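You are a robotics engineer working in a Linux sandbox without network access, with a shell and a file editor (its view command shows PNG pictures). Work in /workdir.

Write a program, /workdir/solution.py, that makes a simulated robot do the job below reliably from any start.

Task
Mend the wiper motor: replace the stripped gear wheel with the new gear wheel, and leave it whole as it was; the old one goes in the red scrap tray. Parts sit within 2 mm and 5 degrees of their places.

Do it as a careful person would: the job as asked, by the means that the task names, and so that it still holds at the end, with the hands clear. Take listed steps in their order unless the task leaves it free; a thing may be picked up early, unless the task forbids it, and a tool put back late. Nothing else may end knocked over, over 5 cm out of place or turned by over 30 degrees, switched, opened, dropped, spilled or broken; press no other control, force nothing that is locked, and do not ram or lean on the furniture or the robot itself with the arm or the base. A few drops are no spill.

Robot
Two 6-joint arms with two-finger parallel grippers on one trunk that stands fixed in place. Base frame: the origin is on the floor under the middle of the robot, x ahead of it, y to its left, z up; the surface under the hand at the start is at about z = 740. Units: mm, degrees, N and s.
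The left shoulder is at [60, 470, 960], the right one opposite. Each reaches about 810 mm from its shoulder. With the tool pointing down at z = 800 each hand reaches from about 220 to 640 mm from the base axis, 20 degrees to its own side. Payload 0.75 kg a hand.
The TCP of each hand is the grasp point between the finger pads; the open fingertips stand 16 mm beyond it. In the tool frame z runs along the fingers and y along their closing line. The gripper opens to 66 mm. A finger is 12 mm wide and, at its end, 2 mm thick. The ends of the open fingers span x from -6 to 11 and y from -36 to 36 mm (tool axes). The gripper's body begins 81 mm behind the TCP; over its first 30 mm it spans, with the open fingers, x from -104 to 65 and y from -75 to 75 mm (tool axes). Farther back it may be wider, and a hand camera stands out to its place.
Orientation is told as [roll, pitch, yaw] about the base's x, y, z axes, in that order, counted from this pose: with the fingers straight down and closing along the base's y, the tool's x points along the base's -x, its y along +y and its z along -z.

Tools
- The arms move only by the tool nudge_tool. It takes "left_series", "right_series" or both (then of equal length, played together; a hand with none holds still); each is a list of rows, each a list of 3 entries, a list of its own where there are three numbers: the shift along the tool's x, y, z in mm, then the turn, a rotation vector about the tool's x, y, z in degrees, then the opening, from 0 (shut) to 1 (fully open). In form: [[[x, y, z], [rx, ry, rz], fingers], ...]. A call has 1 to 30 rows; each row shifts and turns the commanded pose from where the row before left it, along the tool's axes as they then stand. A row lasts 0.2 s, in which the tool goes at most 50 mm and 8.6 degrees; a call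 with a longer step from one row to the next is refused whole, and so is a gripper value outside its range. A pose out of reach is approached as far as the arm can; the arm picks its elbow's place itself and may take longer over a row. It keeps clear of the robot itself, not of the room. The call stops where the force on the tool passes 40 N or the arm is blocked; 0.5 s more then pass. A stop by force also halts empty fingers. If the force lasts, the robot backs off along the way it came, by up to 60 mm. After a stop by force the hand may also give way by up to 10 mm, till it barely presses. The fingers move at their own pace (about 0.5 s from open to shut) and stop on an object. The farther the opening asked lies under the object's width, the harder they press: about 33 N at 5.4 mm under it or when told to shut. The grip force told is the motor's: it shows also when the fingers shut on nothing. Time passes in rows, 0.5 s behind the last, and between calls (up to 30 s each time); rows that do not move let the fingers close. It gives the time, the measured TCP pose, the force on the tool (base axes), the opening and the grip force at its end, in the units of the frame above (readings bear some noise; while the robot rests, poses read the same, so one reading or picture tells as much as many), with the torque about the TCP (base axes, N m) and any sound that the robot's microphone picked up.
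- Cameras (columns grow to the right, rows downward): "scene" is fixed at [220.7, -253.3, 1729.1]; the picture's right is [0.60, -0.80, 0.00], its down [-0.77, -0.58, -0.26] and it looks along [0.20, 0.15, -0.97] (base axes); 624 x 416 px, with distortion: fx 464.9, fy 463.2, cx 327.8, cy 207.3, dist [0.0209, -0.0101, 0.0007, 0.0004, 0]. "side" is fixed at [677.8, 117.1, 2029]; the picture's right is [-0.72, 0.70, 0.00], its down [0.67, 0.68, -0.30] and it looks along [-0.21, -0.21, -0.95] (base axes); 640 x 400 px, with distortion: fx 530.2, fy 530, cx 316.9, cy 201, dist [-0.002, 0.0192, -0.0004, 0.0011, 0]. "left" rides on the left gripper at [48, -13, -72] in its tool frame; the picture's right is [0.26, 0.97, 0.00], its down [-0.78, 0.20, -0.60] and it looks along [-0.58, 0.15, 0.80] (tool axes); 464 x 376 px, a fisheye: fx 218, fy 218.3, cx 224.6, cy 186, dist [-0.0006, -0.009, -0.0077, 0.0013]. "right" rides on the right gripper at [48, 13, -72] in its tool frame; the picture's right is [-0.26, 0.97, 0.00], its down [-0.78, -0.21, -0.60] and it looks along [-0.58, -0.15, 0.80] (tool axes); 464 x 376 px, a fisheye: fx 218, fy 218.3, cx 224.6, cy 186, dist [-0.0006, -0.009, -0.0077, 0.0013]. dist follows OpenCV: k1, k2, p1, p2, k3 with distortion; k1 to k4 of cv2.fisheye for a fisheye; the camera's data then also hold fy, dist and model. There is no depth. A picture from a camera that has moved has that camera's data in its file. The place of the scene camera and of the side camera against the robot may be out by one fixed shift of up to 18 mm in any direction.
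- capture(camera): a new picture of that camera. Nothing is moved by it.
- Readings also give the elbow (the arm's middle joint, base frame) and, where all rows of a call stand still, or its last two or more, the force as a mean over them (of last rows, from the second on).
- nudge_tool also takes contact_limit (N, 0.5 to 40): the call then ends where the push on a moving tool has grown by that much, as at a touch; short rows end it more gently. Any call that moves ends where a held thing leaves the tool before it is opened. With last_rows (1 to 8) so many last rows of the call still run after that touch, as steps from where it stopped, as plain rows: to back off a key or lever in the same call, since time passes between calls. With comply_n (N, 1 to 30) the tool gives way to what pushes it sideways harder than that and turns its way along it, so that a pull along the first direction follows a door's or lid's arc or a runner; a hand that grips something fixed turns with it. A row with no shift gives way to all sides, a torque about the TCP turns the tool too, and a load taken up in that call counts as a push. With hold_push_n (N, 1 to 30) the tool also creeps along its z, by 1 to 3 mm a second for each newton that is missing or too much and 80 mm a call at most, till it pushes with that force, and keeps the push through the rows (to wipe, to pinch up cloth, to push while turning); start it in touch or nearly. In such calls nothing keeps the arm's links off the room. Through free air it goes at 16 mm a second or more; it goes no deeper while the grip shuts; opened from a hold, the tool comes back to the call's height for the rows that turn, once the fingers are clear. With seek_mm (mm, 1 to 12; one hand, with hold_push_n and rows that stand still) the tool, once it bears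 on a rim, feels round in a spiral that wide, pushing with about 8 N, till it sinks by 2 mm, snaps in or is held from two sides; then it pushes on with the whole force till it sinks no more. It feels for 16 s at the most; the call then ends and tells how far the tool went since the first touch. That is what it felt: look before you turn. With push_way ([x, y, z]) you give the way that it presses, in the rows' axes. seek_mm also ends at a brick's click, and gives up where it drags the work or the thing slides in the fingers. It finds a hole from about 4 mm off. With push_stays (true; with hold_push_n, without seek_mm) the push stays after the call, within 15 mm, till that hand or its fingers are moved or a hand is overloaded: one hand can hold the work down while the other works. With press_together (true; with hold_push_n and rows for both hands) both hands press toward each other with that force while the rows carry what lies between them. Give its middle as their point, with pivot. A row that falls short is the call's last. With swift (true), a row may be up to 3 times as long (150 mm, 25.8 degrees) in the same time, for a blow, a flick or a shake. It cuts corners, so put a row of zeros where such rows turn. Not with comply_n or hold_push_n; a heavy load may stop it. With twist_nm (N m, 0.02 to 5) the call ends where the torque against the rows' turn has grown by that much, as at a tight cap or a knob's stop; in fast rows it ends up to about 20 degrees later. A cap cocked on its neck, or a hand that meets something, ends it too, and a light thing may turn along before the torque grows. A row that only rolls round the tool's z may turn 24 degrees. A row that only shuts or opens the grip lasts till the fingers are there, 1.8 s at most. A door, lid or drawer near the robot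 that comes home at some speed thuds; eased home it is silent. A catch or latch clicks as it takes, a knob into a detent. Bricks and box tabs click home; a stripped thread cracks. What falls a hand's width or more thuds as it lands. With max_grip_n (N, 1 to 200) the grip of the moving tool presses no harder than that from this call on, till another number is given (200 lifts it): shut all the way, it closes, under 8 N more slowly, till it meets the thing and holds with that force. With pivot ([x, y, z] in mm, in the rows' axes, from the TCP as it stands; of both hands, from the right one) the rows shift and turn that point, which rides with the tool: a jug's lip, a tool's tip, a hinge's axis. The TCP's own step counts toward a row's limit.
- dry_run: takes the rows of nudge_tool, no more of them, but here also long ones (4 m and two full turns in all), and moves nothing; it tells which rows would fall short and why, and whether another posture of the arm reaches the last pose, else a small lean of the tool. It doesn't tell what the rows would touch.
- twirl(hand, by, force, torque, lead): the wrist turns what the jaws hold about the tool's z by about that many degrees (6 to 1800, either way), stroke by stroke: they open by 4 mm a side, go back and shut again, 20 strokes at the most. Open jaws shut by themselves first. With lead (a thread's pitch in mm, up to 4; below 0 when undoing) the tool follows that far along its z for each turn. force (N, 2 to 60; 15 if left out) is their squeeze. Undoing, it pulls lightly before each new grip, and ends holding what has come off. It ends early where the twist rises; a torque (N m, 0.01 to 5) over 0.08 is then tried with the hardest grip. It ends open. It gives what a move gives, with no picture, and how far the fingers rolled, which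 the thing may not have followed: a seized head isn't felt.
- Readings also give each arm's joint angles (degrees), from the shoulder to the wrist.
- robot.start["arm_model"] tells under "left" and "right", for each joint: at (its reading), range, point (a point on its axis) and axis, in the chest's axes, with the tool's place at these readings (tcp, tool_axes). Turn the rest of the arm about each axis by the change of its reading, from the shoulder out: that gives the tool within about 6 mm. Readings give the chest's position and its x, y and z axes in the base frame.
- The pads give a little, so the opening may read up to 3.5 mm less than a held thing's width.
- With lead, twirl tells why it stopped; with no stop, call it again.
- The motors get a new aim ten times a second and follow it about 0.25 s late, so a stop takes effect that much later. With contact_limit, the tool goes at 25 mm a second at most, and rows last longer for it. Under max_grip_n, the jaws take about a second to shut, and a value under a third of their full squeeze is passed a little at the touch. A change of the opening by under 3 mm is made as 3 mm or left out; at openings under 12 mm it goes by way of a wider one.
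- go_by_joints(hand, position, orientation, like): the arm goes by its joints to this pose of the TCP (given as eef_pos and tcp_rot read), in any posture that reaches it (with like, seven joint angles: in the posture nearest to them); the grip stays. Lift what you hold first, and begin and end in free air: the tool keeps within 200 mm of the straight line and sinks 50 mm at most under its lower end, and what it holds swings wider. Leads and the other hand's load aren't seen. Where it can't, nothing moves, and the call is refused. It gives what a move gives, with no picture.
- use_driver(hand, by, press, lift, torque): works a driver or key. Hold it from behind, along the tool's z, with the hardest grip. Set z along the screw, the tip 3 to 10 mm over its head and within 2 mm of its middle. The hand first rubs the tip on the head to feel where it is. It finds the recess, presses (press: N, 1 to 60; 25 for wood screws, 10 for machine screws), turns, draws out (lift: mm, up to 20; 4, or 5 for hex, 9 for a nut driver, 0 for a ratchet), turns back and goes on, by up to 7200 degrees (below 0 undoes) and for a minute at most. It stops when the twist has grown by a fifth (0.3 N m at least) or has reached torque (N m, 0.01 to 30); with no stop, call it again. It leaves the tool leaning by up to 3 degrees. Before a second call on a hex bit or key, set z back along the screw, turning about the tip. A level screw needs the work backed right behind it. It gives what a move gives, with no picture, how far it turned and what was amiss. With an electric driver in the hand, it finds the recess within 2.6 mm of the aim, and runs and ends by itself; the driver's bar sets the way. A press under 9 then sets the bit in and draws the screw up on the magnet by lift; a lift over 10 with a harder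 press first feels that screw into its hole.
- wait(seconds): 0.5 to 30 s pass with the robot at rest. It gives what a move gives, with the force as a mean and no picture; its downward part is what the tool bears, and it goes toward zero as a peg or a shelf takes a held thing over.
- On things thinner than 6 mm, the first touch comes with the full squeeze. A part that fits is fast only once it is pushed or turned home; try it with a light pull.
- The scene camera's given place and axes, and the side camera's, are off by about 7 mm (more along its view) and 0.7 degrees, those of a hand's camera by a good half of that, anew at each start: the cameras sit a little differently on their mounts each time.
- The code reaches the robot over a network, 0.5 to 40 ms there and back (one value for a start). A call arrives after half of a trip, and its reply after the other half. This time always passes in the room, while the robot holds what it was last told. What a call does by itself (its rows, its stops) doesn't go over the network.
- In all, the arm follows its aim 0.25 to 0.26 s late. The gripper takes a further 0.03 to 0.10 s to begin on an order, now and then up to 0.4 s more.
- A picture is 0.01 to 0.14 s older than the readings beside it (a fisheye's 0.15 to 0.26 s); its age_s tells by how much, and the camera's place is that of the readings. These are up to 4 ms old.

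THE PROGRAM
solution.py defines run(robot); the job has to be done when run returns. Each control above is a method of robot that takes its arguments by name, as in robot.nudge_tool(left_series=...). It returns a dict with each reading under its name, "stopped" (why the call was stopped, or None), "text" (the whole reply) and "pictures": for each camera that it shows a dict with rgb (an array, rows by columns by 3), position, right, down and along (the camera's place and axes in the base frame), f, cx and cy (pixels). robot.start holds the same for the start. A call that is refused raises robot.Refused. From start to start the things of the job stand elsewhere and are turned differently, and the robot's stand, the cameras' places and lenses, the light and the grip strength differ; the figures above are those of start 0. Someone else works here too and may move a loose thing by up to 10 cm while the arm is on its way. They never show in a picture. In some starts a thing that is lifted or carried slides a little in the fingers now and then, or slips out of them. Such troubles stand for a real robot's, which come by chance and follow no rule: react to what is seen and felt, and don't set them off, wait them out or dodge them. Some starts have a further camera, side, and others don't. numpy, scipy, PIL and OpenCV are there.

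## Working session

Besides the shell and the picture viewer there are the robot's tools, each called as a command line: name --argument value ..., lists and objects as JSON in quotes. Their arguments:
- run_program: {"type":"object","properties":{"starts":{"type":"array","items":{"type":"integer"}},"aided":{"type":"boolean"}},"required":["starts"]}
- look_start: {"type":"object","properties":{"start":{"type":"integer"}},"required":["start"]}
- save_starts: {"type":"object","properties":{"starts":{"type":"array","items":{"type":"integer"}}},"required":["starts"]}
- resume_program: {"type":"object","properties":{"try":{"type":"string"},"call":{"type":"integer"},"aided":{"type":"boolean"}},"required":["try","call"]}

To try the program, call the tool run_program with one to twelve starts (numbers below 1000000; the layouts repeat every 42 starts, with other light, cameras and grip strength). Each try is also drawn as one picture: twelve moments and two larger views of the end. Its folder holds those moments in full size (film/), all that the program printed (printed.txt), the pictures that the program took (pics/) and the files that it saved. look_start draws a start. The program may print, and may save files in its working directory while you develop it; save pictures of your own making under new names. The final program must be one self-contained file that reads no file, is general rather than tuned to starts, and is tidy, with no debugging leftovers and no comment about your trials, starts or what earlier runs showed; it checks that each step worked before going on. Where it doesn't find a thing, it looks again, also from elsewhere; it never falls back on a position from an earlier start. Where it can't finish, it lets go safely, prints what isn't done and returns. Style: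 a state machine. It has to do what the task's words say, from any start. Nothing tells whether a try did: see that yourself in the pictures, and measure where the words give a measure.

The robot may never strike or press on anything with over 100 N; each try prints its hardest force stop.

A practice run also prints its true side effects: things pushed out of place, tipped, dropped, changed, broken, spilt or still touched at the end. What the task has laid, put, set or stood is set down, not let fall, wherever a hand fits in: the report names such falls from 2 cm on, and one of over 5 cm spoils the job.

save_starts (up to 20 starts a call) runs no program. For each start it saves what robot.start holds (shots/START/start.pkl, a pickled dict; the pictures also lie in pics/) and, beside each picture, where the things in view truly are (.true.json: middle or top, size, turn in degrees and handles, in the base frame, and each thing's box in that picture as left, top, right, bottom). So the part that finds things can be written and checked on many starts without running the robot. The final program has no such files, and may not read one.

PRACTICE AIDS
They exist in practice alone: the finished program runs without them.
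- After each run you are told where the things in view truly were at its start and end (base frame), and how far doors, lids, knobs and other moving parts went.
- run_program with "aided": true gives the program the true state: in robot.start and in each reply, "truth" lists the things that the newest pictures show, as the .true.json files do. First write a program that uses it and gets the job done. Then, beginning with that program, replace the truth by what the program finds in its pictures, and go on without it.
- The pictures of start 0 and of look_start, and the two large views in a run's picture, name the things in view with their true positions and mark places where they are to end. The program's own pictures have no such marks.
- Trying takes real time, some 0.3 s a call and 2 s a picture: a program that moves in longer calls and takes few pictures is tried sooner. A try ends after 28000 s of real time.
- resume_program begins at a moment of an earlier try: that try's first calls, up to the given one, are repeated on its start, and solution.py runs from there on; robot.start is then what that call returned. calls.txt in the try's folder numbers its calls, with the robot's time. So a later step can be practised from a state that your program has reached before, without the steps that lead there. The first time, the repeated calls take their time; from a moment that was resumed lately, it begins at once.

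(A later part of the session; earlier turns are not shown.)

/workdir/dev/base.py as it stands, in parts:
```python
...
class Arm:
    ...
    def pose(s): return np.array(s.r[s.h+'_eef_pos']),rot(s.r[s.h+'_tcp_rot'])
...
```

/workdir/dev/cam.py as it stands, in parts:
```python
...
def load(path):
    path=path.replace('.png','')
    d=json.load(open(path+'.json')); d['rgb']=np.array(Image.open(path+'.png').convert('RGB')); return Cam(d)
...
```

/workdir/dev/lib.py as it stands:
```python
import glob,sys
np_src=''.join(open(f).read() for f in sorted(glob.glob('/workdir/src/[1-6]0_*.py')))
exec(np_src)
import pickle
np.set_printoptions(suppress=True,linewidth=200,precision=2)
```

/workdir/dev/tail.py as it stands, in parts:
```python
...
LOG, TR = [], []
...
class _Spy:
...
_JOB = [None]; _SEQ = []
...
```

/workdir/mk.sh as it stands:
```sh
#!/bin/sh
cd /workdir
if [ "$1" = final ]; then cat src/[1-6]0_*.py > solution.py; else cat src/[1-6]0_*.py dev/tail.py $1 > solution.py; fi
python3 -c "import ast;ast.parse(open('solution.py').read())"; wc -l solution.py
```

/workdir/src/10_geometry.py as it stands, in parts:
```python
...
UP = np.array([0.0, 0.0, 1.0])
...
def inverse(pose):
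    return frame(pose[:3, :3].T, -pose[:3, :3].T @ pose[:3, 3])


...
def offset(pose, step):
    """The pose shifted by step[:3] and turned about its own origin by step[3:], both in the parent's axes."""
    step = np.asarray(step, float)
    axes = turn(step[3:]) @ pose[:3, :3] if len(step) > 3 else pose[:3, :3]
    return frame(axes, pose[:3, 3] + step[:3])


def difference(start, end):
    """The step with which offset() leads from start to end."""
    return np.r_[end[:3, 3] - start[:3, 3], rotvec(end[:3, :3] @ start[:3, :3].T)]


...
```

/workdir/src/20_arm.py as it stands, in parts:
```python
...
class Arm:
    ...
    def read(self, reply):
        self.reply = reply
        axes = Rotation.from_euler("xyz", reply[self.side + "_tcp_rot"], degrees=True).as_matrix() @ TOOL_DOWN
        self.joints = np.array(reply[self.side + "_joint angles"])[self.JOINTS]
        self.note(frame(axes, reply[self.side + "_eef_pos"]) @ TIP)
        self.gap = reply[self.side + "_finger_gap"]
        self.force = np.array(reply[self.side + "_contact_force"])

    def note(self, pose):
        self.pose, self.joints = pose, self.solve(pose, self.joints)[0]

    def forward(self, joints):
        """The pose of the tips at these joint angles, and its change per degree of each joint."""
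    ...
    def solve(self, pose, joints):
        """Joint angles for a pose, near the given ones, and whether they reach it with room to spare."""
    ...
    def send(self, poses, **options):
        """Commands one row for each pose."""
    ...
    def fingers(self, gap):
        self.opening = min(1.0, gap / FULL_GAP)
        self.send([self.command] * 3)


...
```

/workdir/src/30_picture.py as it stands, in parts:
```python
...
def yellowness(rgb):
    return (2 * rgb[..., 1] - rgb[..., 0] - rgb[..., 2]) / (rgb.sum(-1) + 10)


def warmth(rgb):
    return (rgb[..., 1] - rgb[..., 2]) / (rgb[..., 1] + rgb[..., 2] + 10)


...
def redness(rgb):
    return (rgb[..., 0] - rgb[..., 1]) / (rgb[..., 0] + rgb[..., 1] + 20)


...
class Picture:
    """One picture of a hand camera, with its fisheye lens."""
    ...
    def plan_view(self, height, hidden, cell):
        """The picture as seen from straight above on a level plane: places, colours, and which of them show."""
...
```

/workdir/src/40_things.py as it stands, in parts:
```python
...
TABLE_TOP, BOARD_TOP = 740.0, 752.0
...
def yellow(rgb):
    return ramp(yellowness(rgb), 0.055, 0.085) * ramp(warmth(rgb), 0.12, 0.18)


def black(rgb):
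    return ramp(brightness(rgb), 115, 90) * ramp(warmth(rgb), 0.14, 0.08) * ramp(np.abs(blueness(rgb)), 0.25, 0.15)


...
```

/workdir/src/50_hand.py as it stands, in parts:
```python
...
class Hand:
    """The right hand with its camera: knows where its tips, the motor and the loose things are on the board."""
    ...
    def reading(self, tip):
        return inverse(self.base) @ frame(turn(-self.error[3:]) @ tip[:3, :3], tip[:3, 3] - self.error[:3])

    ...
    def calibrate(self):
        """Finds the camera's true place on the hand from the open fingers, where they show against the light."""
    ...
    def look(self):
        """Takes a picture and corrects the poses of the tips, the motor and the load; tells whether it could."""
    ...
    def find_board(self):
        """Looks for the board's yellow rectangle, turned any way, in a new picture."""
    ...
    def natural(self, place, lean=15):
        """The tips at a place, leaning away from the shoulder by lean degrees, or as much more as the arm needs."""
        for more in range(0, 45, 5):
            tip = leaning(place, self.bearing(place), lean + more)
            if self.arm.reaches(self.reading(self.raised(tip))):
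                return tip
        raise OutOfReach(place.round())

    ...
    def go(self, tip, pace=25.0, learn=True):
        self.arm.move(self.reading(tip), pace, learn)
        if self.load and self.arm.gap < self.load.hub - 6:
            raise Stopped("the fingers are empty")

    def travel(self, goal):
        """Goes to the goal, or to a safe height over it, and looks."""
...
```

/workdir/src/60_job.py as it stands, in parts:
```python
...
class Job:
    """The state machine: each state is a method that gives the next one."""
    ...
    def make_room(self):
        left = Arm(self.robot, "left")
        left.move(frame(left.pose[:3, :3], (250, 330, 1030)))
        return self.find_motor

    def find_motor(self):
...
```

View /workdir/dev/a.png

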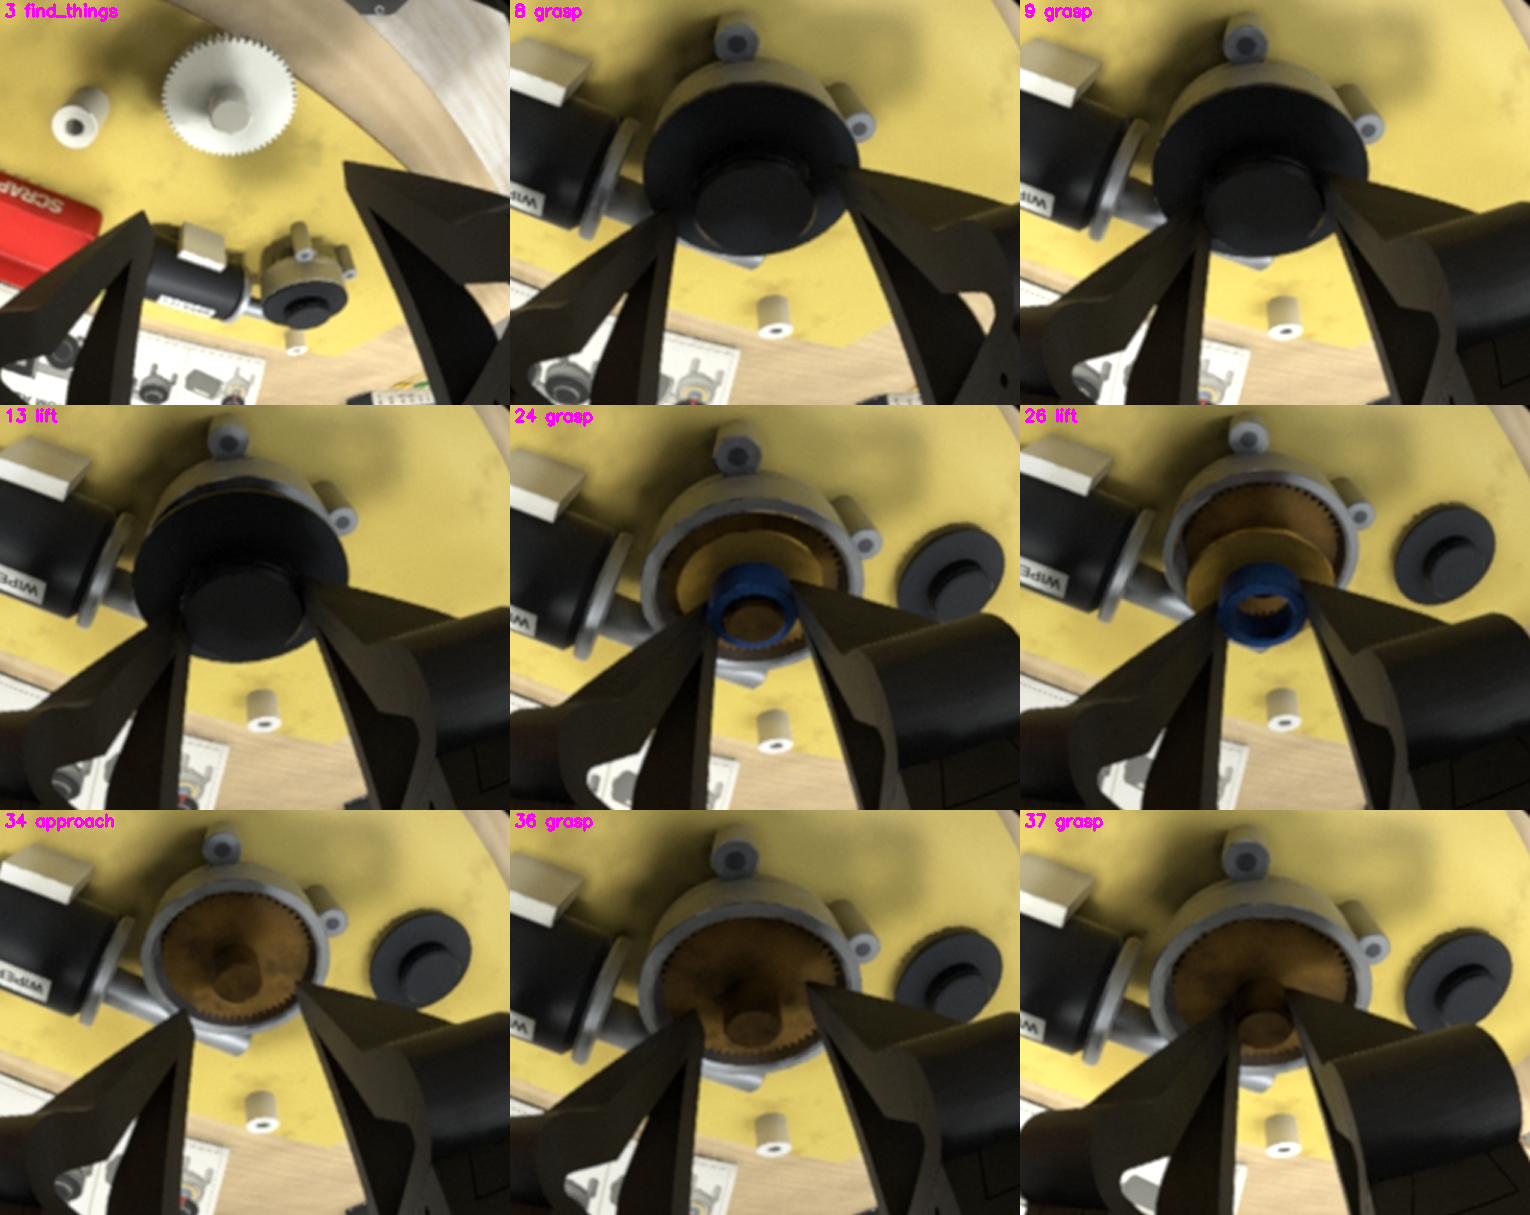

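```bash
cd /workdir && cat dev/exp2.py; grep -m2 -A0 'REPLY' runs/008_start0/trace.txt | cut -c1-1200; head -c 1500 runs/008_start0/calls.txt; python3 -c "
import pickle
D=pickle.load(open('runs/009_start0/D.pkl','rb'));print(type(D),len(D));print(D[0] if isinstance(D,list) else D.keys())" | head -c 2000
```

```text
import pickle
np.set_printoptions(suppress=True,precision=2,linewidth=220,sign=' ',floatmode='fixed')
def run(robot):
    L=Arm(robot,'left'); L.move(frame(L.pose[:3,:3],[250,330,1030]))
    A=Arm(robot,'right'); D={}
    def nat(p,lean=15):
        a=np.array(p)-A.shoulder; return leaning(p,np.degrees(np.arctan2(a[1],a[0])),lean)
    A.move(nat([427,-41,900]))
    def series(tag,rows,n=14,**kw):
        P=[]
        for i in range(n):
            A.read(robot.nudge_tool(right_series=[[list(r[:3]),list(r[3:]),1.0] for r in rows],**kw)); P.append(A.pose)
        d=np.array([np.r_[(inverse(a)@b)[:3,3],rotvec((inverse(a)@b)[:3,:3])] for a,b in zip(P[2:-1],P[3:])]); D[tag]=P
        print(tag.ljust(14),d.mean(0),d.std(0))
    Z=[0.]*6
    series('zero',[Z])
    for s in (0.001,0.04,0.1,0.3,1.0): series(f'y{s}',[[0,s,0,0,0,0]])
    series('y.3+z',[[0,-.3,0,0,0,0],Z,Z,Z])
    series('y.1x3',[[0,-.1,0,0,0,0]]*3)
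    series('y.03x10',[[0,-.03,0,0,0,0]]*10)
    series('y+5-5',[[0,5,0,0,0,0],[0,-5,0,0,0,0],Z,Z])
    series('y+5-5slow',[[0,5,0,0,0,0],Z,Z,[0,-4,0,0,0,0],[0,-.7,0,0,0,0],[0,-.2,0,0,0,0],[0,-.1,0,0,0,0],Z])
    series('x.3',[[.3,0,0,0,0,0]]); series('x-.3',[[-.3,0,0,0,0,0]])
    series('z.3',[[0,0,.3,0,0,0]]); series('z1',[[0,0,1,0,0,0]])
    series('rz.1',[[0,0,0,0,0,.1]]); series('rz.04',[[0,0,0,0,0,.04]])
    series('y.3lim',[[0,.3,0,0,0,0]],contact_limit=20)
    pickle.dump(D,open('D.pkl','wb'))
   REPLY 24 nudge_tool time: 32.9 | left_eef_pos: [251.6, 331.4, 1049.2] | left_tcp_rot: [-0.5, 0.0, -0.3] | left_contact_force: [-1.5, 0.3, 1.0] | left_wrist_torque: [-0.03, 0.0, 0.0] | left_finger_gap: 65.9 | left_finger_force: 0.0 | left_joint angles: [35.5, -23.4, 0.0, 115.3, 0.5, 87.8, 35.1] | left_elbow: [8.0, 507.0, 1259.0] | right_eef_pos: [427.8, -43.5, 831.7] | right_tcp_rot: [3.6, -15.0, 47.1] | right_contact_force: [3.0, 3.6, -0.2] | right_wrist_torque: [-0.03, 0.09, -0.02] | right_finger_gap: 36.5 | right_finger_force: 33.2 | right_joint angles: [48.0, 40.2, 0.0, 74.7, 4.4, 50.2, -1.9] | right_elbow: [220.0, -292.0, 1150.8] | right joints allow a turn about the tool's z of: [170.0, -170.0] | chest position: [-0.1, 0.0, 960.0] | chest axes: [[1.0, 0.0, 0.0], [0.0, 1.0, 0.0], [0.0, 0.0, 1.0]] | heard: pop
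--
   REPLY 107 nudge_tool time: 134.6 | left_eef_pos: [252.1, 331.4, 1048.1] | left_tcp_rot: [-0.4, 0.2, -0.2] | left_contact_force: [0.3, -0.6, 1.1] | left_wrist_torque: [0.03, 0.04, 0.0] | left_finger_gap: 65.9 | left_finger_force: 0.1 | left_joint angles: [35.5, -23.2, 0.0, 115.3, 0.4, 87.8, 35.2] | left_elbow: [8.9, 507.1, 1259.1] | right_eef_pos: [450.8, -24.3, 847.4] | right_tcp_rot: [-20.4, -25.4, 55.3] | right_contact_force: [1.3, 0.1, -0.6] | right_wrist_torque: [0.07, -0.05, 0.05] | right_finger_gap: 0.0 | right_finger_force: 23.0 | right_joint angles: [55.5, 40.4, 0.0, 76.0, -31.1, 42.7, 24.1] | right_elbow: [196.0, -272.0, 1150.1] | right joints allow a turn about the tool's z of: [150.0, -200.0] | chest position: [-0.1, 0.0, 960.0] | chest axes: [[1.0, 0.0, 0.0], [0.0, 1.0, 0.0], [0.0, 0.0, 1.0]] | stopped in row 7 (right hand): the held thing left the tool; the commanded pose is now the measured one
1 4.0 s nudge_tool
2 7.1 s nudge_tool
3 7.1 s capture
4 7.2 s capture
5 9.5 s nudge_tool
6 9.6 s capture
7 12.0 s nudge_tool
8 12.0 s capture
9 14.3 s nudge_tool
10 14.3 s capture
11 18.4 s nudge_tool
12 18.4 s capture
13 19.9 s nudge_tool
14 23.6 s nudge_tool
15 23.6 s capture
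16 25.6 s nudge_tool
17 25.6 s capture
18 27.4 s nudge_tool
19 27.4 s capture
20 28.8 s nudge_tool
21 28.8 s capture
22 30.2 s nudge_tool
23 30.2 s capture
24 32.9 s nudge_tool
25 32.9 s capture
26 35.2 s nudge_tool
27 35.2 s capture
28 37.0 s nudge_tool
29 37.0 s capture
30 38.9 s nudge_tool
31 38.9 s capture
32 41.2 s nudge_tool
33 43.5 s nudge_tool
34 43.5 s capture
35 46.3 s nudge_tool
36 46.3 s capture
37 48.4 s nudge_tool
38 48.4 s capture
39 49.8 s nudge_tool
40 52.3 s nudge_tool
41 54.0 s nudge_tool
42 54.0 s capture
43 55.4 s nudge_tool
44 57.9 s nudge_tool
45 57.9 s capture
46 59.7 s nudge_tool
47 59.7 s capture
48 62.1 s nudge_tool
49 62.1 s capture
50 63.9 s nudge_tool
51 64.0 s capture
52 65.4 s nudge_tool
53 65.4 s capture
54 66.8 s nudge_tool
55 66.8 s capture
56 68.2 s nudge_tool
57 68.2 s capture
58 71.0 s nudge_tool
59 71.0 s capture
60 73.5 s nudge_tool
61 73.5 s capture
62 75.5 s nudge_tool
63 77.8 s nudge_tool
64 77.8 s capture
65 80.6 s nudge_tool
66 80.6 s capture
67 83.1 s nudge_tool
68 83.1 s capture
69 84.6 s nudge_tool
70 84.6 s capture
71 86.5 s nudge_tool
72 86.5 s capture
73 88.7 s nudge_tool
74 88.7 s capture
75 90.2 s nudge_tool
76 91.5 s nudge_tool
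77 94.1 s nudge_tool
<class 'list'> 90
('ref0+', 16.3, array([ 4.94517798e+01,  3.45607595e+01,  6.76412604e+01, -1.99049905e-04,
        6.28435456e+01, -3.88032615e-02]), array([49.41451193, 34.21466617, 67.67549352, -0.55803658, 62.55290095,
       -0.15818654]), array([49.4, 34.2, 67.7, -0.5, 62.6, -0.2]), array([1.2, 0.1, 1.2]))
```

```bash
cd /workdir && cat > dev/exp3.py <<'EOF'
def run(robot):
    job=Job(_Spy(robot)); _JOB[0]=job
    job.make_room(); job.find_motor()
    H=job.hand; A=H.arm; D=[]
    def cmd(q,tag,n=1,hold=3):
        q0=A.solve(A.command,A.joints)[0]
        A.send([A.forward(q0+(q-q0)*k/n)[0] for k in range(1,n+1)]+[A.forward(q)[0]]*hold)
        D.append(dict(tag=tag,qc=q.copy(),q=A.joints.copy(),F=A.force.copy(),T=np.array(A.reply['right_wrist_torque']),pose=A.pose,J=A.forward(A.joints)[1]))
    A.fingers(0)
    H.travel(H.natural(np.array([-70.,70,850])))
    rng=np.random.default_rng(0)
    q0=A.joints.copy()
    for i in range(24):
        cmd(q0+rng.normal(0,1,6)*[.5,1.5,.8,1,1,1],'free',2)
    H.go(H.natural(np.array([-70.,70,765])),10); H.look()
    tip=H.natural(np.array([-70.,70,752]))
    try:
        for d in (0,3,6,9,12,15,18,12,6,0):
            q=A.solve(H.reading(offset(tip,UP*-d)),A.joints)[0]+[0,-2,0,0,0,0]
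            cmd(q,f'press{d}',2)
            if d==12:
                for j in range(6):
                    for s in (1,-1):
                        cmd(q+np.eye(6)[j]*s*[.5,.8,.8,2,2,2],f'j{j}',1)
    except Stopped as e: print(e)
    pickle.dump(D,open('D.pkl','wb')); open('trace.txt', 'w').write('\n'.join(TR) + '\n')
EOF
./mk.sh dev/exp3.py
```

```text
1292 solution.py
```

run_program --starts '[0,1,2]' --aided true

```text
start 0: the program ran to its end; ended at 102 s after 71 calls; force stops 0; side effects: none; picture: runs/011_start0/film.png
truly, at the start (base frame, mm): new gear wheel middle [321.0, -183.0, 779.0], turned -94.0 degrees; gear case cover middle [427.0, -41.0, 805.0], turned -90.0 degrees; scrap top [507.0, -265.0, 756.0], turned -90.0 degrees; red scrap tray middle [507.0, -265.0, 767.0], turned -90.0 degrees; wiper motor middle [442.0, -87.0, 778.0], turned -90.0 degrees; yellow work board middle [452.0, -60.0, 761.0], turned -90.0 degrees
truly, at the end (base frame, mm): new gear wheel middle [321.0, -183.0, 779.0], turned -94.0 degrees; gear case cover middle [427.0, -41.0, 805.0], turned -90.0 degrees; scrap top [507.0, -265.0, 756.0], turned -90.0 degrees; yellow work board middle [452.0, -60.0, 761.0], turned -90.0 degrees; wiper motor middle [442.0, -87.0, 778.0], turned -90.0 degrees; red scrap tray middle [507.0, -265.0, 767.0], turned -90.0 degrees; wiper motor leaflet middle [751.0, -102.0, 873.0], turned -93.0 degrees

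start 1: the program ran to its end; ended at 105 s after 73 calls; force stops 0; side effects: none; picture: runs/011_start1/film.png
truly, at the start (base frame, mm): new gear wheel middle [336.0, -230.0, 779.0], turned 155.0 degrees; gear case cover middle [377.0, 9.0, 805.0], turned -90.0 degrees; scrap top [457.0, -215.0, 756.0], turned -90.0 degrees; wiper motor middle [392.0, -37.0, 778.0], turned -90.0 degrees; yellow work board middle [402.0, -10.0, 761.0], turned -90.0 degrees; red scrap tray middle [457.0, -215.0, 767.0], turned -90.0 degrees; wiper motor leaflet middle [723.0, 11.0, 873.0], turned -97.0 degrees
truly, at the end (base frame, mm): new gear wheel middle [336.0, -230.0, 779.0], turned 155.0 degrees; gear case cover middle [377.0, 9.0, 805.0], turned -90.0 degrees; scrap top [457.0, -215.0, 756.0], turned -90.0 degrees; yellow work board middle [402.0, -10.0, 761.0], turned -90.0 degrees; wiper motor middle [392.0, -37.0, 778.0], turned -90.0 degrees; red scrap tray middle [457.0, -215.0, 767.0], turned -90.0 degrees; wiper motor leaflet middle [723.0, 11.0, 873.0], turned -97.0 degrees

start 2: the program crashed; ended at 18 s after 10 calls; force stops 0; side effects: none; picture: runs/011_start2/film.png
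truly, at the start (base frame, mm): new gear wheel middle [330.0, -309.0, 779.0], turned -136.0 degrees; gear case cover middle [427.0, -41.0, 805.0], turned -90.0 degrees; scrap top [507.0, -265.0, 756.0], turned -90.0 degrees; wiper motor middle [442.0, -87.0, 778.0], turned -90.0 degrees; yellow work board middle [452.0, -60.0, 761.0], turned -90.0 degrees; red scrap tray middle [507.0, -265.0, 767.0], turned -90.0 degrees
truly, at the end (base frame, mm): new gear wheel middle [330.0, -309.0, 779.0], turned -136.0 degrees; gear case cover middle [427.0, -41.0, 805.0], turned -90.0 degrees; scrap top [507.0, -265.0, 756.0], turned -90.0 degrees; red scrap tray middle [507.0, -265.0, 767.0], turned -90.0 degrees; wiper motor middle [442.0, -87.0, 778.0], turned -90.0 degrees; yellow work board middle [452.0, -60.0, 761.0], turned -90.0 degrees
Traceback (most recent call last):
  File "solution.py", line 1269, in run
    job.make_room(); job.find_motor()
                     ~~~~~~~~~~~~~~^^
  File "solution.py", line 1255, in f
    return old(s)
  File "solution.py", line 990, in find_motor
    raise Failed("the work board is not in sight")
<run_path>.Failed: the work board is not in sight
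```

```bash
cd /workdir && cat > dev/t_k.py <<'EOF'
import pickle,numpy as np
np.set_printoptions(suppress=True,precision=2,linewidth=200,sign=' ',floatmode='fixed')
for s in (0,1):
    D=pickle.load(open(f'runs/011_start{s}/D.pkl','rb'))
    dq=[];tau=[]
    for d in D:
        J=d['J']; TIPV=d['pose'][:3,:3]@np.array([3.8,0,16.5])/1000
        T=d['T']-np.cross(TIPV,d['F'])
        t=np.degrees(J[:3]).T@d['F']/1000+J[3:].T@T
        dq.append(d['qc']-d['q']);tau.append(t)
        if s==0 and d['tag']!='free': print(d['tag'].ljust(8),dq[-1],t,d['F'],d['pose'][:3,3])
    dq=np.array(dq);tau=np.array(tau)
    for j in range(6):
        for nm,m in (('free',slice(0,24)),('all',slice(0,None))):
            p=np.polyfit(dq[m,j],tau[m,j],1);r=tau[m,j]-np.polyval(p,dq[m,j])
            print(j,nm,'K Nm/deg %.3f off %.3f res %.3f'%(p[0],p[1],r.std()),'dq range %.2f %.2f'%(dq[m,j].min(),dq[m,j].max()),end=' | ')
        print()
EOF
python3 dev/t_k.py; ls runs/011_start2/pics; cat runs/011_start2/calls.txt
```

```text
press0   [ 0.06 -0.81  0.18  0.63 -0.70 -0.30] [-0.26  0.10  0.45 -0.05  0.29  0.01] [-0.50 -1.70  0.30] [ 360.43   30.81  768.01]
press3   [ 0.09 -0.54  0.30  0.60 -0.89 -0.15] [ 0.51  0.58  1.25  0.16  0.81  0.04] [-2.70 -2.70  0.30] [ 361.16   31.56  768.22]
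press6   [ 0.05 -0.25  0.35  0.63 -0.83 -0.20] [-0.39 -0.06  0.44 -0.06  0.39  0.03] [-0.40 -1.90  0.80] [ 361.72   33.06  768.52]
press9   [ 0.07  0.07  0.31  0.63 -0.72 -0.19] [-0.11 -0.59  0.15 -0.02  0.34  0.00] [-0.80 -1.70  1.70] [ 362.59   34.16  768.73]
press12  [ 0.08  0.10  0.28  0.63 -0.81 -0.19] [ 0.07 -0.22  0.46  0.05  0.45  0.02] [-1.30 -1.90  1.20] [ 362.47   33.84  765.73]
j0       [ 0.29  0.02  0.29  0.66 -0.74 -0.29] [ 0.22 -0.67  0.46  0.02  0.59 -0.02] [-2.00 -2.70  2.30] [ 360.06   35.34  765.03]
j0       [ 0.02  0.06  0.17  0.52 -0.58  0.14] [ 0.19 -0.70  0.31  0.02  0.50 -0.01] [-1.70 -2.20  2.20] [ 366.19   31.66  765.03]
j1       [ 0.14  0.18  0.35  0.80 -0.35 -0.42] [ 0.17 -0.48 -0.13  0.11  0.10  0.04] [-0.50 -0.20  1.10] [ 363.27   32.87  759.22]
j1       [ 0.15 -1.38  0.30  0.69 -0.35 -0.43] [-0.89  0.95  1.03 -0.30  0.42 -0.07] [ 0.20 -2.80 -1.00] [ 363.04   32.89  759.42]
j2       [ 0.09 -0.57  0.82  0.80 -0.39 -0.09] [-0.62 -4.83 -3.31 -0.11 -0.85 -0.02] [ 2.60  2.20  7.60] [ 361.73   31.48  757.82]
j2       [ 0.07 -0.50  0.16  0.63 -0.49 -0.18] [ 0.11  0.64  1.31 -0.06  0.79 -0.04] [-2.20 -3.40  0.20] [ 364.13   36.63  763.74]
j3       [ 0.06 -0.58  0.91  0.84 -0.61 -0.35] [ 0.10 -1.04 -1.01 -0.01 -0.42 -0.06] [ 0.90  1.70  1.20] [ 359.51   38.53  762.86]
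j3       [ 0.06 -0.57  0.52  0.40 -0.39 -0.31] [-0.15 -0.61 -0.48 -0.01 -0.15  0.04] [ 0.50  0.50  0.90] [ 366.73   31.90  760.52]
j4       [ 0.02 -0.63  0.40  1.02  0.09 -0.38] [ 0.08 -0.23 -0.40  0.00 -0.29 -0.02] [ 0.40  0.90 -0.10] [ 359.67   28.77  757.90]
j4       [ 0.02 -0.58  0.15  0.71 -0.50 -0.21] [ 0.25 -0.08  0.35  0.06  0.35  0.01] [-1.10 -1.00  0.80] [ 365.13   38.29  760.57]
j5       [ 0.03 -0.57  0.17  0.83 -0.24 -0.18] [-0.24  0.34  0.57 -0.11  0.29 -0.03] [-0.50 -1.70 -0.10] [ 361.97   33.02  758.83]
j5       [ 0.05 -0.61  0.23  0.86 -0.32 -0.65] [-0.14  0.07 -0.09 -0.01 -0.05  0.04] [ 0.50  0.50 -0.20] [ 362.37   32.79  758.72]
press15  [ 0.04 -0.28  0.23  0.65 -0.60  0.05] [ 0.51  0.27  1.43  0.09  0.95 -0.00] [-3.60 -4.30  1.20] [ 361.85   33.37  758.82]
press18  [ 0.04 -0.03  0.36  0.67 -0.67  0.03] [ 0.27 -0.46  0.02  0.11  0.24  0.04] [-0.90 -0.50  1.30] [ 362.60   34.65  759.03]
press12  [ 0.04 -0.68  0.34  0.68 -0.40 -0.06] [-0.62  0.40  0.67 -0.17  0.30 -0.01] [-0.20 -2.40 -0.20] [ 361.84   33.25  758.52]
j0       [ 0.13 -0.60  0.25  0.80 -0.37 -0.44] [ 0.27  0.05 -0.17  0.11 -0.11  0.00] [ 0.10  1.00 -0.30] [ 358.44   35.05  758.82]
j0       [-0.21 -0.64  0.22  0.92 -0.31 -0.46] [-0.34 -0.63 -0.85 -0.04 -0.38  0.02] [ 1.70  1.70  0.50] [ 364.48   31.33  758.32]
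j1       [ 0.35  0.10  0.26  0.53 -0.40  0.06] [ 0.05 -0.59  0.34 -0.04  0.37 -0.03] [-1.60 -2.50  1.80] [ 363.91   31.34  757.92]
j1       [ 0.16 -1.42  0.24  0.56 -0.36 -0.05] [ 0.02 -0.18 -0.72  0.07 -0.41  0.04] [ 1.40  2.50 -0.40] [ 362.52   32.56  758.62]
j2       [ 0.10 -0.50  0.65  0.71  0.02 -0.20] [ 0.08 -2.96 -2.81  0.03 -1.15 -0.01] [ 2.50  4.40  3.50] [ 362.06   32.07  758.02]
j2       [ 0.13 -0.51 -0.17  0.49 -0.36 -0.11] [-0.09  0.56  1.24 -0.12  0.71 -0.06] [-1.90 -3.60  0.20] [ 363.58   35.20  762.03]
j3       [ 0.12 -0.49  0.25  0.87 -0.25 -0.20] [ 0.04 -0.78 -1.07 -0.01 -0.48 -0.05] [ 1.50  2.50  0.60] [ 358.90   36.06  760.45]
j3       [ 0.10 -0.51  0.24  0.57 -0.17 -0.49] [-0.12 -0.40 -0.62 -0.00 -0.31  0.01] [ 1.10  1.40  0.20] [ 367.06   30.88  759.82]
j4       [ 0.12 -0.58  0.35  0.62 -0.41 -0.12] [ 0.07 -0.01  0.01 -0.02 -0.06 -0.04] [-0.20 -0.20 -0.10] [ 358.52   27.19  757.69]
j4       [ 0.13 -0.50  0.04  0.45 -0.28  0.20] [-0.37 -0.12  0.30 -0.07  0.21 -0.02] [-0.30 -1.80  0.60] [ 365.84   38.36  760.97]
j5       [ 0.08 -0.53  0.03  0.65  0.26 -0.26] [-0.31 -0.11 -0.76 -0.01 -0.56  0.03] [ 1.90  2.20 -0.80] [ 362.70   33.95  759.04]
j5       [ 0.11 -0.54  0.03  0.54 -0.19 -0.35] [-0.30 -0.18 -0.05 -0.04  0.03  0.03] [ 0.30 -0.40  0.40] [ 361.92   32.41  758.42]
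press6   [ 0.11 -1.17  0.01  0.68 -0.19  0.21] [-0.01  0.83  0.24 -0.02 -0.12 -0.01] [ 0.40  0.60 -1.80] [ 360.87   30.18  757.91]
press0   [ 0.11 -1.76  0.07  0.57 -0.26  0.20] [ 0.13  0.92  0.11  0.02 -0.25 -0.01] [ 0.60  1.40 -2.20] [ 359.55   28.65  758.20]
0 free K Nm/deg -0.406 off -0.033 res 0.306 dq range -0.27 0.23 | 0 all K Nm/deg -0.148 off -0.037 res 0.307 dq range -0.27 0.35 | 
1 free K Nm/deg -0.039 off 0.225 res 0.673 dq range -2.49 0.31 | 1 all K Nm/deg -0.274 off -0.261 res 0.936 dq range -2.49 0.31 | 
2 free K Nm/deg -2.270 off 0.620 res 0.853 dq range -0.52 0.87 | 2 all K Nm/deg -2.447 off 0.639 res 0.821 dq range -0.52 0.91 | 
3 free K Nm/deg -0.092 off 0.044 res 0.109 dq range 0.29 1.10 | 3 all K Nm/deg -0.054 off 0.022 res 0.097 dq range 0.29 1.10 | 
4 free K Nm/deg 0.892 off 0.401 res 0.811 dq range -0.84 0.11 | 4 all K Nm/deg -0.319 off -0.048 res 0.649 dq range -0.89 0.26 | 
5 free K Nm/deg -0.054 off -0.014 res 0.031 dq range -0.53 0.12 | 5 all K Nm/deg -0.036 off -0.010 res 0.032 dq range -0.65 0.21 | 
0 free K Nm/deg -0.906 off -0.022 res 0.369 dq range -0.21 0.22 | 0 all K Nm/deg -0.938 off -0.125 res 0.337 dq range -0.21 0.22 | 
1 free K Nm/deg 0.039 off 0.133 res 0.517 dq range -2.70 0.47 | 1 all K Nm/deg -0.074 off -0.088 res 0.653 dq range -2.70 0.49 | 
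2 free K Nm/deg -0.535 off 0.295 res 1.207 dq range -1.05 1.35 | 2 all K Nm/deg -0.159 off 0.110 res 1.095 dq range -1.05 1.35 | 
3 free K Nm/deg -0.052 off 0.020 res 0.103 dq range 0.33 0.90 | 3 all K Nm/deg -0.137 off 0.052 res 0.089 dq range 0.22 0.94 | 
4 free K Nm/deg -0.521 off -0.148 res 0.940 dq range -1.27 0.36 | 4 all K Nm/deg -0.850 off -0.282 res 0.718 dq range -1.27 0.36 | 
5 free K Nm/deg -0.016 off 0.002 res 0.025 dq range -0.46 0.23 | 5 all K Nm/deg -0.015 off -0.000 res 0.025 dq range -0.66 0.23 | 
000_left.json
000_left.png
000_right.json
000_right.png
000_scene.json
000_scene.png
000_side.json
000_side.png
004_right.json
004_right.png
005_right.json
005_right.png
007_right.json
007_right.png
010_right.json
010_right.png
012_right.json
012_right.png
1 3.8 s nudge_tool
2 6.9 s nudge_tool
3 6.9 s capture
4 6.9 s capture
5 10.1 s nudge_tool
6 10.1 s capture
7 14.6 s nudge_tool
8 14.6 s capture
9 17.6 s nudge_tool
10 17.6 s capture
```

```bash
cd /workdir && cat dev/mont.py | head -20; python3 - <<'EOF'
import cv2,numpy as np
ims=[cv2.imread(f'runs/011_start2/pics/{n}_right.png') for n in ('004','005','007','010','012')]
ims.append(ims[0]*0)
cv2.imwrite('dev/a.png',np.vstack([np.hstack(ims[:3]),np.hstack(ims[3:])]))
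EOF
```

```text
import sys
from PIL import Image, ImageDraw
# usage: mont.py out scale cols [crop=l,t,r,b] [gamma=g] files...
out=sys.argv[1]; sc=float(sys.argv[2]); cols=int(sys.argv[3]); fs=sys.argv[4:]
crop=None;gam=1
while '=' in fs[0]:
    k,v=fs.pop(0).split('=')
    if k=='crop': crop=[int(x) for x in v.split(',')]
    if k=='gamma': gam=float(v)
ims=[]
for f in fs:
    im=Image.open(f).convert('RGB')
    if crop: im=im.crop(crop)
    if gam!=1: im=im.point(lambda v:255*(v/255)**gam)
    im=im.resize((int(im.width*sc),int(im.height*sc)),Image.BICUBIC)
    ImageDraw.Draw(im).text((3,3),'/'.join(f.split('/')[-3:]).replace('pics/',''),fill=(0,255,0))
    ims.append(im)
w=max(i.width for i in ims);h=max(i.height for i in ims)
W=Image.new('RGB',(w*cols,h*((len(ims)+cols-1)//cols)))
for k,im in enumerate(ims): W.paste(im,((k%cols)*w,(k//cols)*h))
```

View /workdir/dev/a.png

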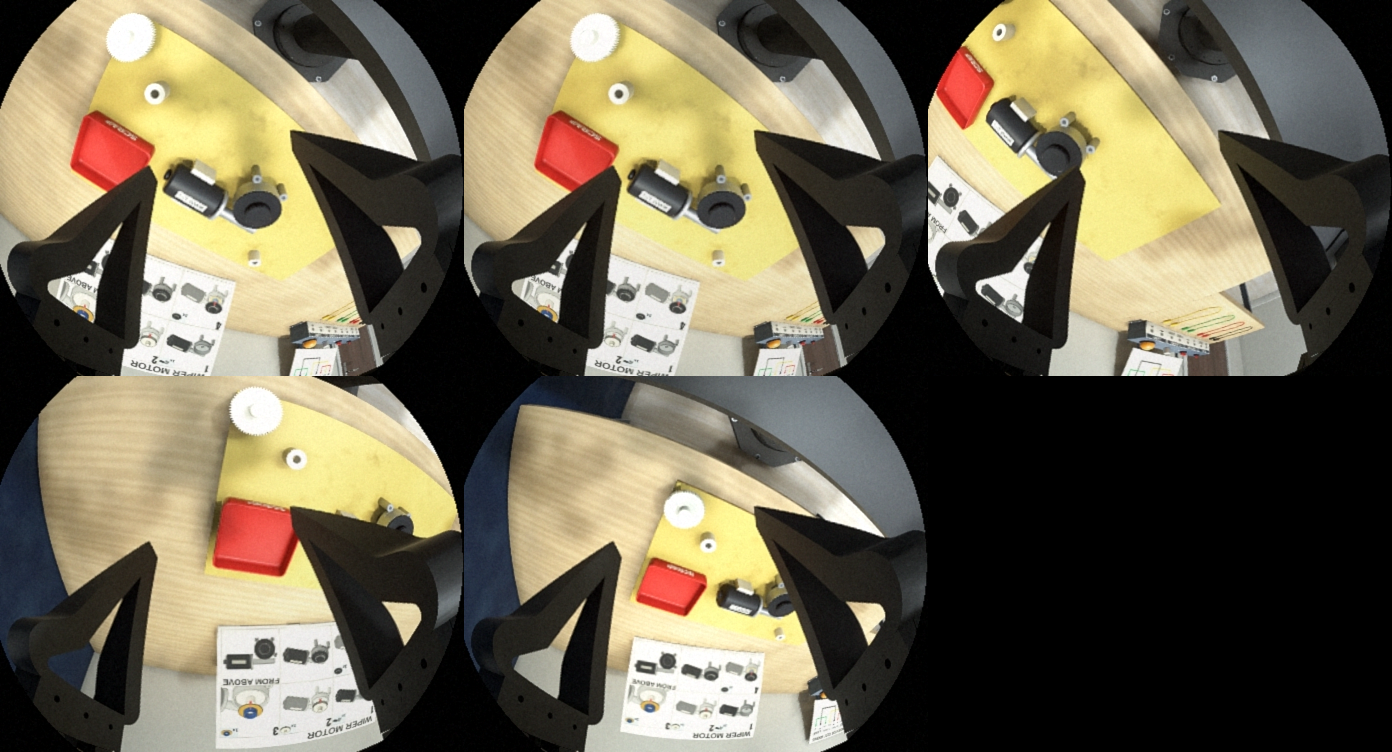

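```bash
cd /workdir && cat dev/t_board.py; cat runs/011_start2/pics/005_right.json; python3 -c "
import pickle
s=pickle.load(open('shots/2/start.pkl','rb'));print(s.keys());print({k:(v if k!='rgb' else v.shape) for k,v in s['pictures']['right'].items()})"
```

```text
exec(open('/workdir/dev/lib.py').read())
import time,json
class R:
    def __init__(s,st): s.start=st
    def capture(s,camera): return s.start
for d in sorted(glob.glob('shots/*'),key=lambda d:int(d[6:]))[int(sys.argv[1])::int(sys.argv[2])]:
    st=pickle.load(open(d+'/start.pkl','rb')); J=Job(R(st)); H=J.hand; t=time.time()
    c=H.calibrate()
    if not c: print(d,'nocal'); continue
    ok=H.find_board()
    out=[]
    if ok:
        J.stack=[J.old,J.disc,J.cover]; J.place_stack()
        for th in (J.new,J.tray):
            g=H.glimpses(th); r=H.recognise(th); out.append((len(g),g[0][:2].round() if g else None,r and th.middle().round()))
    print(d[6:],ok,inverse(H.base)[:2,3].round(),rotvec(H.base[:3,:3])[2].round(1),H.error.round(1),out,'%.1fs'%(time.time()-t))
{"position": [281.3, -197.3, 1038.0], "right": [-0.5635, 0.8261, 0.0011], "down": [0.664, 0.4523, 0.5954], "along": [0.4914, 0.3363, -0.8034], "f": 218.0, "cx": 224.6, "cy": 186.0, "fy": 218.3, "dist": [-0.0006, -0.009, -0.0077, 0.0013], "model": "fisheye", "age_s": 0.243}dict_keys(['stopped', 'text', 'time', 'left_eef_pos', 'left_tcp_rot', 'left_contact_force', 'left_wrist_torque', 'left_finger_gap', 'left_finger_force', 'left_joint angles', 'left_elbow', 'right_eef_pos', 'right_tcp_rot', 'right_contact_force', 'right_wrist_torque', 'right_finger_gap', 'right_finger_force', 'right_joint angles', 'right_elbow', 'chest position', 'chest axes', 'pictures', 'arm_model'])
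{'position': array([ 304.7, -258. , 1152.5]), 'right': array([ 0.2544,  0.9671, -0.0092]), 'down': array([ 0.7822, -0.2001,  0.5901]), 'along': array([ 0.5688, -0.1573, -0.8073]), 'f': 218.0, 'cx': 224.6, 'cy': 186.0, 'fy': 218.3, 'dist': array([-0.0006, -0.009 , -0.0077,  0.0013]), 'model': 'fisheye', 'age_s': 0.224, 'rgb': (376, 464, 3)}
```

```bash
cd /workdir && cat > dev/t_fb.py <<'EOF'
exec(open('/workdir/dev/lib.py').read())
import json
def load(p):
    d=json.load(open(p+'.json')); d['rgb']=cv2.imread(p+'.png')[...,::-1]; return d
class R:
    def __init__(s,st): s.start=st; s.pic=None
    def capture(s,camera): return {'pictures':{'right':s.pic}}
st=pickle.load(open('shots/2/start.pkl','rb')); r=R(st); J=Job(r); H=J.hand
mount=inverse(H.arm.pose)@Picture(st['pictures']['right']).pose
r.pic=load('runs/011_start2/pics/004_right'); H.arm.note(Picture(r.pic).pose@inverse(mount)); print(H.calibrate(),difference(H.mount,H.camera))
old=Hand.landmarks
def lm(s,*a):
    x=old(s,*a); print(x[0][:3,3],x[2]); return x
Hand.landmarks=lm
for n in ('005','007'):
    r.pic=load(f'runs/011_start2/pics/{n}_right'); print(H.find_board())
    p=H.picture; rgb=p.rgb
    for nm,(x,y) in dict(y1=(200,90),y2=(300,160),y3=(220,250),y4=(110,70),w1=(50,120),w2=(240,60),w3=(300,280)).items(): c=rgb[y,x]; print(nm,c,'%.3f %.3f %.3f'%(yellowness(c),warmth(c),redness(c)))
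    cv2.imwrite('dev/a.png',np.hstack([yellow(rgb)*255,black(rgb)*255]))
    break
EOF
python3 dev/t_fb.py
```

```text
True [ 0.07  2.88  2.36 -0.18  0.01  0.21]
[ -86.84 -232.58  974.4 ] 0.3102310231023102
[156.67 164.99 966.92] 0.20714285714285716
False
y1 [208.49 191.8  102.61] 0.141 0.293 0.040
y2 [64.98 55.   36.37] 0.052 0.184 0.071
y3 [239.89 233.66 143.72] 0.133 0.232 0.013
y4 [227.52 205.03 107.3 ] 0.137 0.303 0.050
w1 [231.07 212.02 165.29] 0.045 0.121 0.041
w2 [178.74 166.77 135.26] 0.040 0.101 0.033
w3 [238.1  226.2  184.72] 0.045 0.099 0.025[ WARN:0@0.720] global loadsave.cpp:1063 imwrite_ Unsupported depth image for selected encoder is fallbacked to CV_8U.
```

```bash
cd /workdir && cat >> dev/t_fb.py <<'EOF'
H.base=np.eye(4); H.error=np.zeros(6); H.capture()
places,rgb,shown=H.picture.plan_view(BOARD_TOP,None,3)
a=(rgb*shown[...,None])[::-1,::-1,::-1]; b=np.dstack([(yellow(rgb)*shown*200+shown*55)[::-1,::-1]]*3)
cv2.imwrite('dev/a.png',cv2.resize(np.hstack([a,b]).astype(np.uint8),None,fx=2,fy=2))
print(places[0,0],places[-1,-1])
EOF
python3 dev/t_fb.py 2>/dev/null | tail -1
```

```text
[-170.92 -645.47  752.  ] [729.08 254.53 752.  ]
```

View /workdir/dev/a.png

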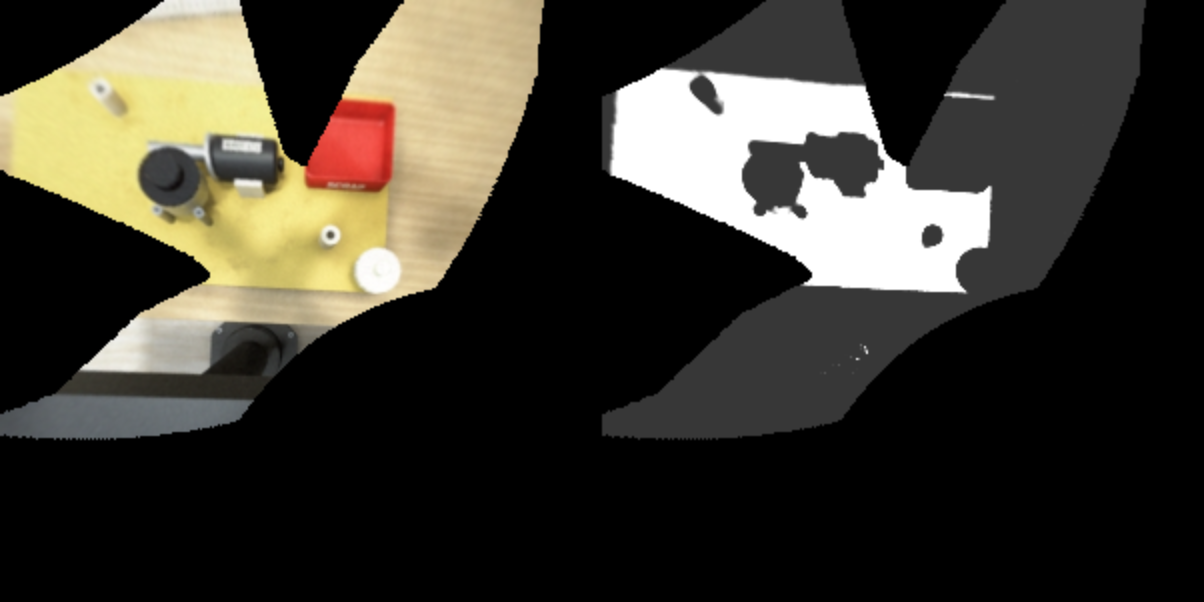

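```bash
cd /workdir && cat > dev/t_k2.py <<'EOF'
import pickle,numpy as np
np.set_printoptions(suppress=True,precision=2,linewidth=220,sign=' ',floatmode='fixed')
for s in (0,1):
    D=[d for d in pickle.load(open(f'runs/011_start{s}/D.pkl','rb')) if d['tag']=='free']
    q=np.array([d['q'] for d in D]);qc=np.array([d['qc'] for d in D]);dq=(qc-q)[1:];mv=np.diff(q,axis=0)
    for j in range(6):
        up=mv[:,j]>0.12;dn=mv[:,j]<-0.12
        r=np.where(up,dq[:,j]-dq[up,j].mean(),np.where(dn,dq[:,j]-dq[dn,j].mean(),np.nan))
        ok=~np.isnan(r[1:]*r[:-1])
        print(s,j,'up %.2f dn %.2f sd %.2f ac %.2f'%(dq[up,j].mean(),dq[dn,j].mean(),np.nanstd(r),np.corrcoef(r[1:][ok],r[:-1][ok])[0,1]),' '.join('  .  ' if np.isnan(x) else '%5.2f'%x for x in r))
for s in (0,1,2):
    D=pickle.load(open(f'runs/009_start{s}/D.pkl','rb'))
    dq=np.array([d[2]-d[3] for d in D]);q=np.array([d[3] for d in D]);mv=np.diff(q,axis=0);dq=dq[1:]
    for j in range(6):
        up=mv[:,j]>0.12;dn=mv[:,j]<-0.12
        r=np.where(up,dq[:,j]-dq[up,j].mean(),np.where(dn,dq[:,j]-dq[dn,j].mean(),np.nan))
        x=r[~np.isnan(r)]
        print(s,j,'up %.2f dn %.2f sd %.2f n %d'%(dq[up,j].mean(),dq[dn,j].mean(),np.nanstd(r),len(x)),'ac',np.array([np.corrcoef(x[k:],x[:-k])[0,1] for k in (1,2,4,8)]))
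EOF
python3 dev/t_k2.py
```

```text
0 0 up 0.12 dn -0.17 sd 0.07 ac -0.41  0.06  0.08 -0.03  0.05 -0.10   .   -0.08 -0.00  0.11 -0.08  0.12   .    0.09 -0.04  0.00 -0.00   .   -0.08 -0.02   .   -0.00 -0.02 -0.06
0 1 up 0.08 dn -2.36 sd 0.15 ac 1.00 -0.12   .   -0.20   .     .     .     .    0.16   .    0.06  0.23   .    0.18   .     .    0.04 -0.11   .     .   -0.11   .   -0.14   .  
0 2 up 0.52 dn -0.07 sd 0.24 ac -0.71 -0.16 -0.00   .     .   -0.22  0.35 -0.30   .     .    0.06   .     .   -0.25  0.31   .   -0.14  0.32   .   -0.17  0.03 -0.22  0.45 -0.04
0 3 up 0.80 dn 0.50 sd 0.16 ac 0.30 -0.09 -0.03  0.23 -0.06  0.16  0.29  0.24  0.02 -0.23  0.07 -0.21 -0.15 -0.33 -0.07  0.08 -0.14  0.14  0.08  0.17  0.05   .   -0.12 -0.10
0 4 up -0.26 dn -0.47 sd 0.25 ac -0.12   .     .   -0.31 -0.37  0.14 -0.26 -0.19  0.15  0.01 -0.13  0.11 -0.25  0.23   .    0.37  0.02 -0.38  0.41  0.34 -0.13  0.27  0.14 -0.16
0 5 up -0.09 dn -0.35 sd 0.13 ac -0.16  0.17  0.04 -0.28  0.01   .   -0.12 -0.02  0.14  0.04  0.03  0.21 -0.01  0.19 -0.07  0.01   .   -0.18 -0.11  0.13 -0.16  0.14 -0.02 -0.15
1 0 up 0.08 dn -0.11 sd 0.08 ac 0.63  0.03  0.07 -0.05 -0.10 -0.10   .    0.15  0.09 -0.02 -0.05 -0.08 -0.07 -0.02 -0.04  0.02 -0.05   .    0.03 -0.08   .    0.03  0.14  0.11
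1 1 up 0.21 dn -2.21 sd 0.32 ac 0.88  0.04   .     .     .     .     .     .    0.07   .   -0.14 -0.11   .    0.26  0.79   .   -0.35 -0.43   .    0.13 -0.01   .   -0.25   .  
1 2 up 0.43 dn 0.15 sd 0.55 ac 0.60 -0.29 -0.11 -0.32  0.13 -0.21  0.31   .     .    0.48  0.25  0.11   .     .   -1.48 -0.94  0.36  0.93   .   -0.28 -0.23  0.50  0.46  0.34
1 3 up 0.63 dn 0.46 sd 0.14 ac -0.04 -0.08 -0.22  0.25  0.09  0.08  0.27 -0.11 -0.13  0.14  0.00  0.04 -0.03 -0.08  0.18  0.07  0.04   .   -0.12 -0.07  0.13 -0.28 -0.13 -0.05
1 4 up -0.28 dn -0.65 sd 0.40 ac 0.05   .   -0.26  0.58 -0.15   .   -0.23 -0.36  0.00 -0.61  0.34 -0.23 -0.21  0.31  1.01  0.38 -0.25 -0.62  0.20  0.29 -0.10 -0.43  0.25  0.11
1 5 up -0.07 dn -0.20 sd 0.15 ac 0.08   .    0.23 -0.30 -0.16   .    0.02  0.07  0.14 -0.03 -0.11 -0.13 -0.04 -0.12  0.12 -0.01   .     .    0.14 -0.04 -0.25  0.10  0.30  0.06
0 0 up -0.10 dn 0.02 sd 0.15 n 33 ac [ 0.19  0.08  0.17  0.04]
0 1 up -0.94 dn -0.36 sd 1.13 n 41 ac [-0.30  0.50  0.14  0.51]
0 2 up -0.33 dn -0.18 sd 0.40 n 47 ac [ 0.17  0.04  0.06  0.15]
0 3 up 0.37 dn 0.54 sd 0.19 n 43 ac [ 0.01 -0.10 -0.06 -0.12]
0 4 up 0.07 dn 0.25 sd 0.29 n 57 ac [ 0.41  0.45  0.12  0.02]
0 5 up -0.21 dn -0.00 sd 0.25 n 41 ac [ 0.10 -0.19 -0.06 -0.03]
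1 0 up -0.08 dn 0.08 sd 0.14 n 34 ac [ 0.20  0.02 -0.19  0.01]
1 1 up -0.92 dn -0.19 sd 1.09 n 41 ac [-0.22  0.52  0.18  0.18]
1 2 up -0.25 dn -0.02 sd 0.27 n 48 ac [ 0.14  0.43  0.28 -0.17]
1 3 up 0.09 dn 0.24 sd 0.25 n 45 ac [ 0.32  0.23  0.00  0.13]
1 4 up 0.10 dn 0.21 sd 0.30 n 55 ac [ 0.01  0.24  0.16 -0.02]
1 5 up -0.07 dn 0.22 sd 0.24 n 44 ac [ 0.64  0.42  0.27  0.06]
2 0 up -0.13 dn 0.02 sd 0.15 n 29 ac [ 0.12 -0.15  0.00  0.24]
2 1 up -0.79 dn -0.08 sd 1.06 n 41 ac [-0.18  0.44  0.02  0.49]
2 2 up -0.46 dn -0.27 sd 0.33 n 52 ac [ 0.00  0.56  0.42  0.04]
2 3 up 0.19 dn 0.53 sd 0.24 n 39 ac [ 0.31 -0.04  0.22  0.20]
2 4 up 0.13 dn 0.31 sd 0.27 n 59 ac [ 0.30  0.48  0.26  0.04]
2 5 up -0.06 dn 0.08 sd 0.23 n 40 ac [ 0.18  0.15 -0.07  0.18]
```

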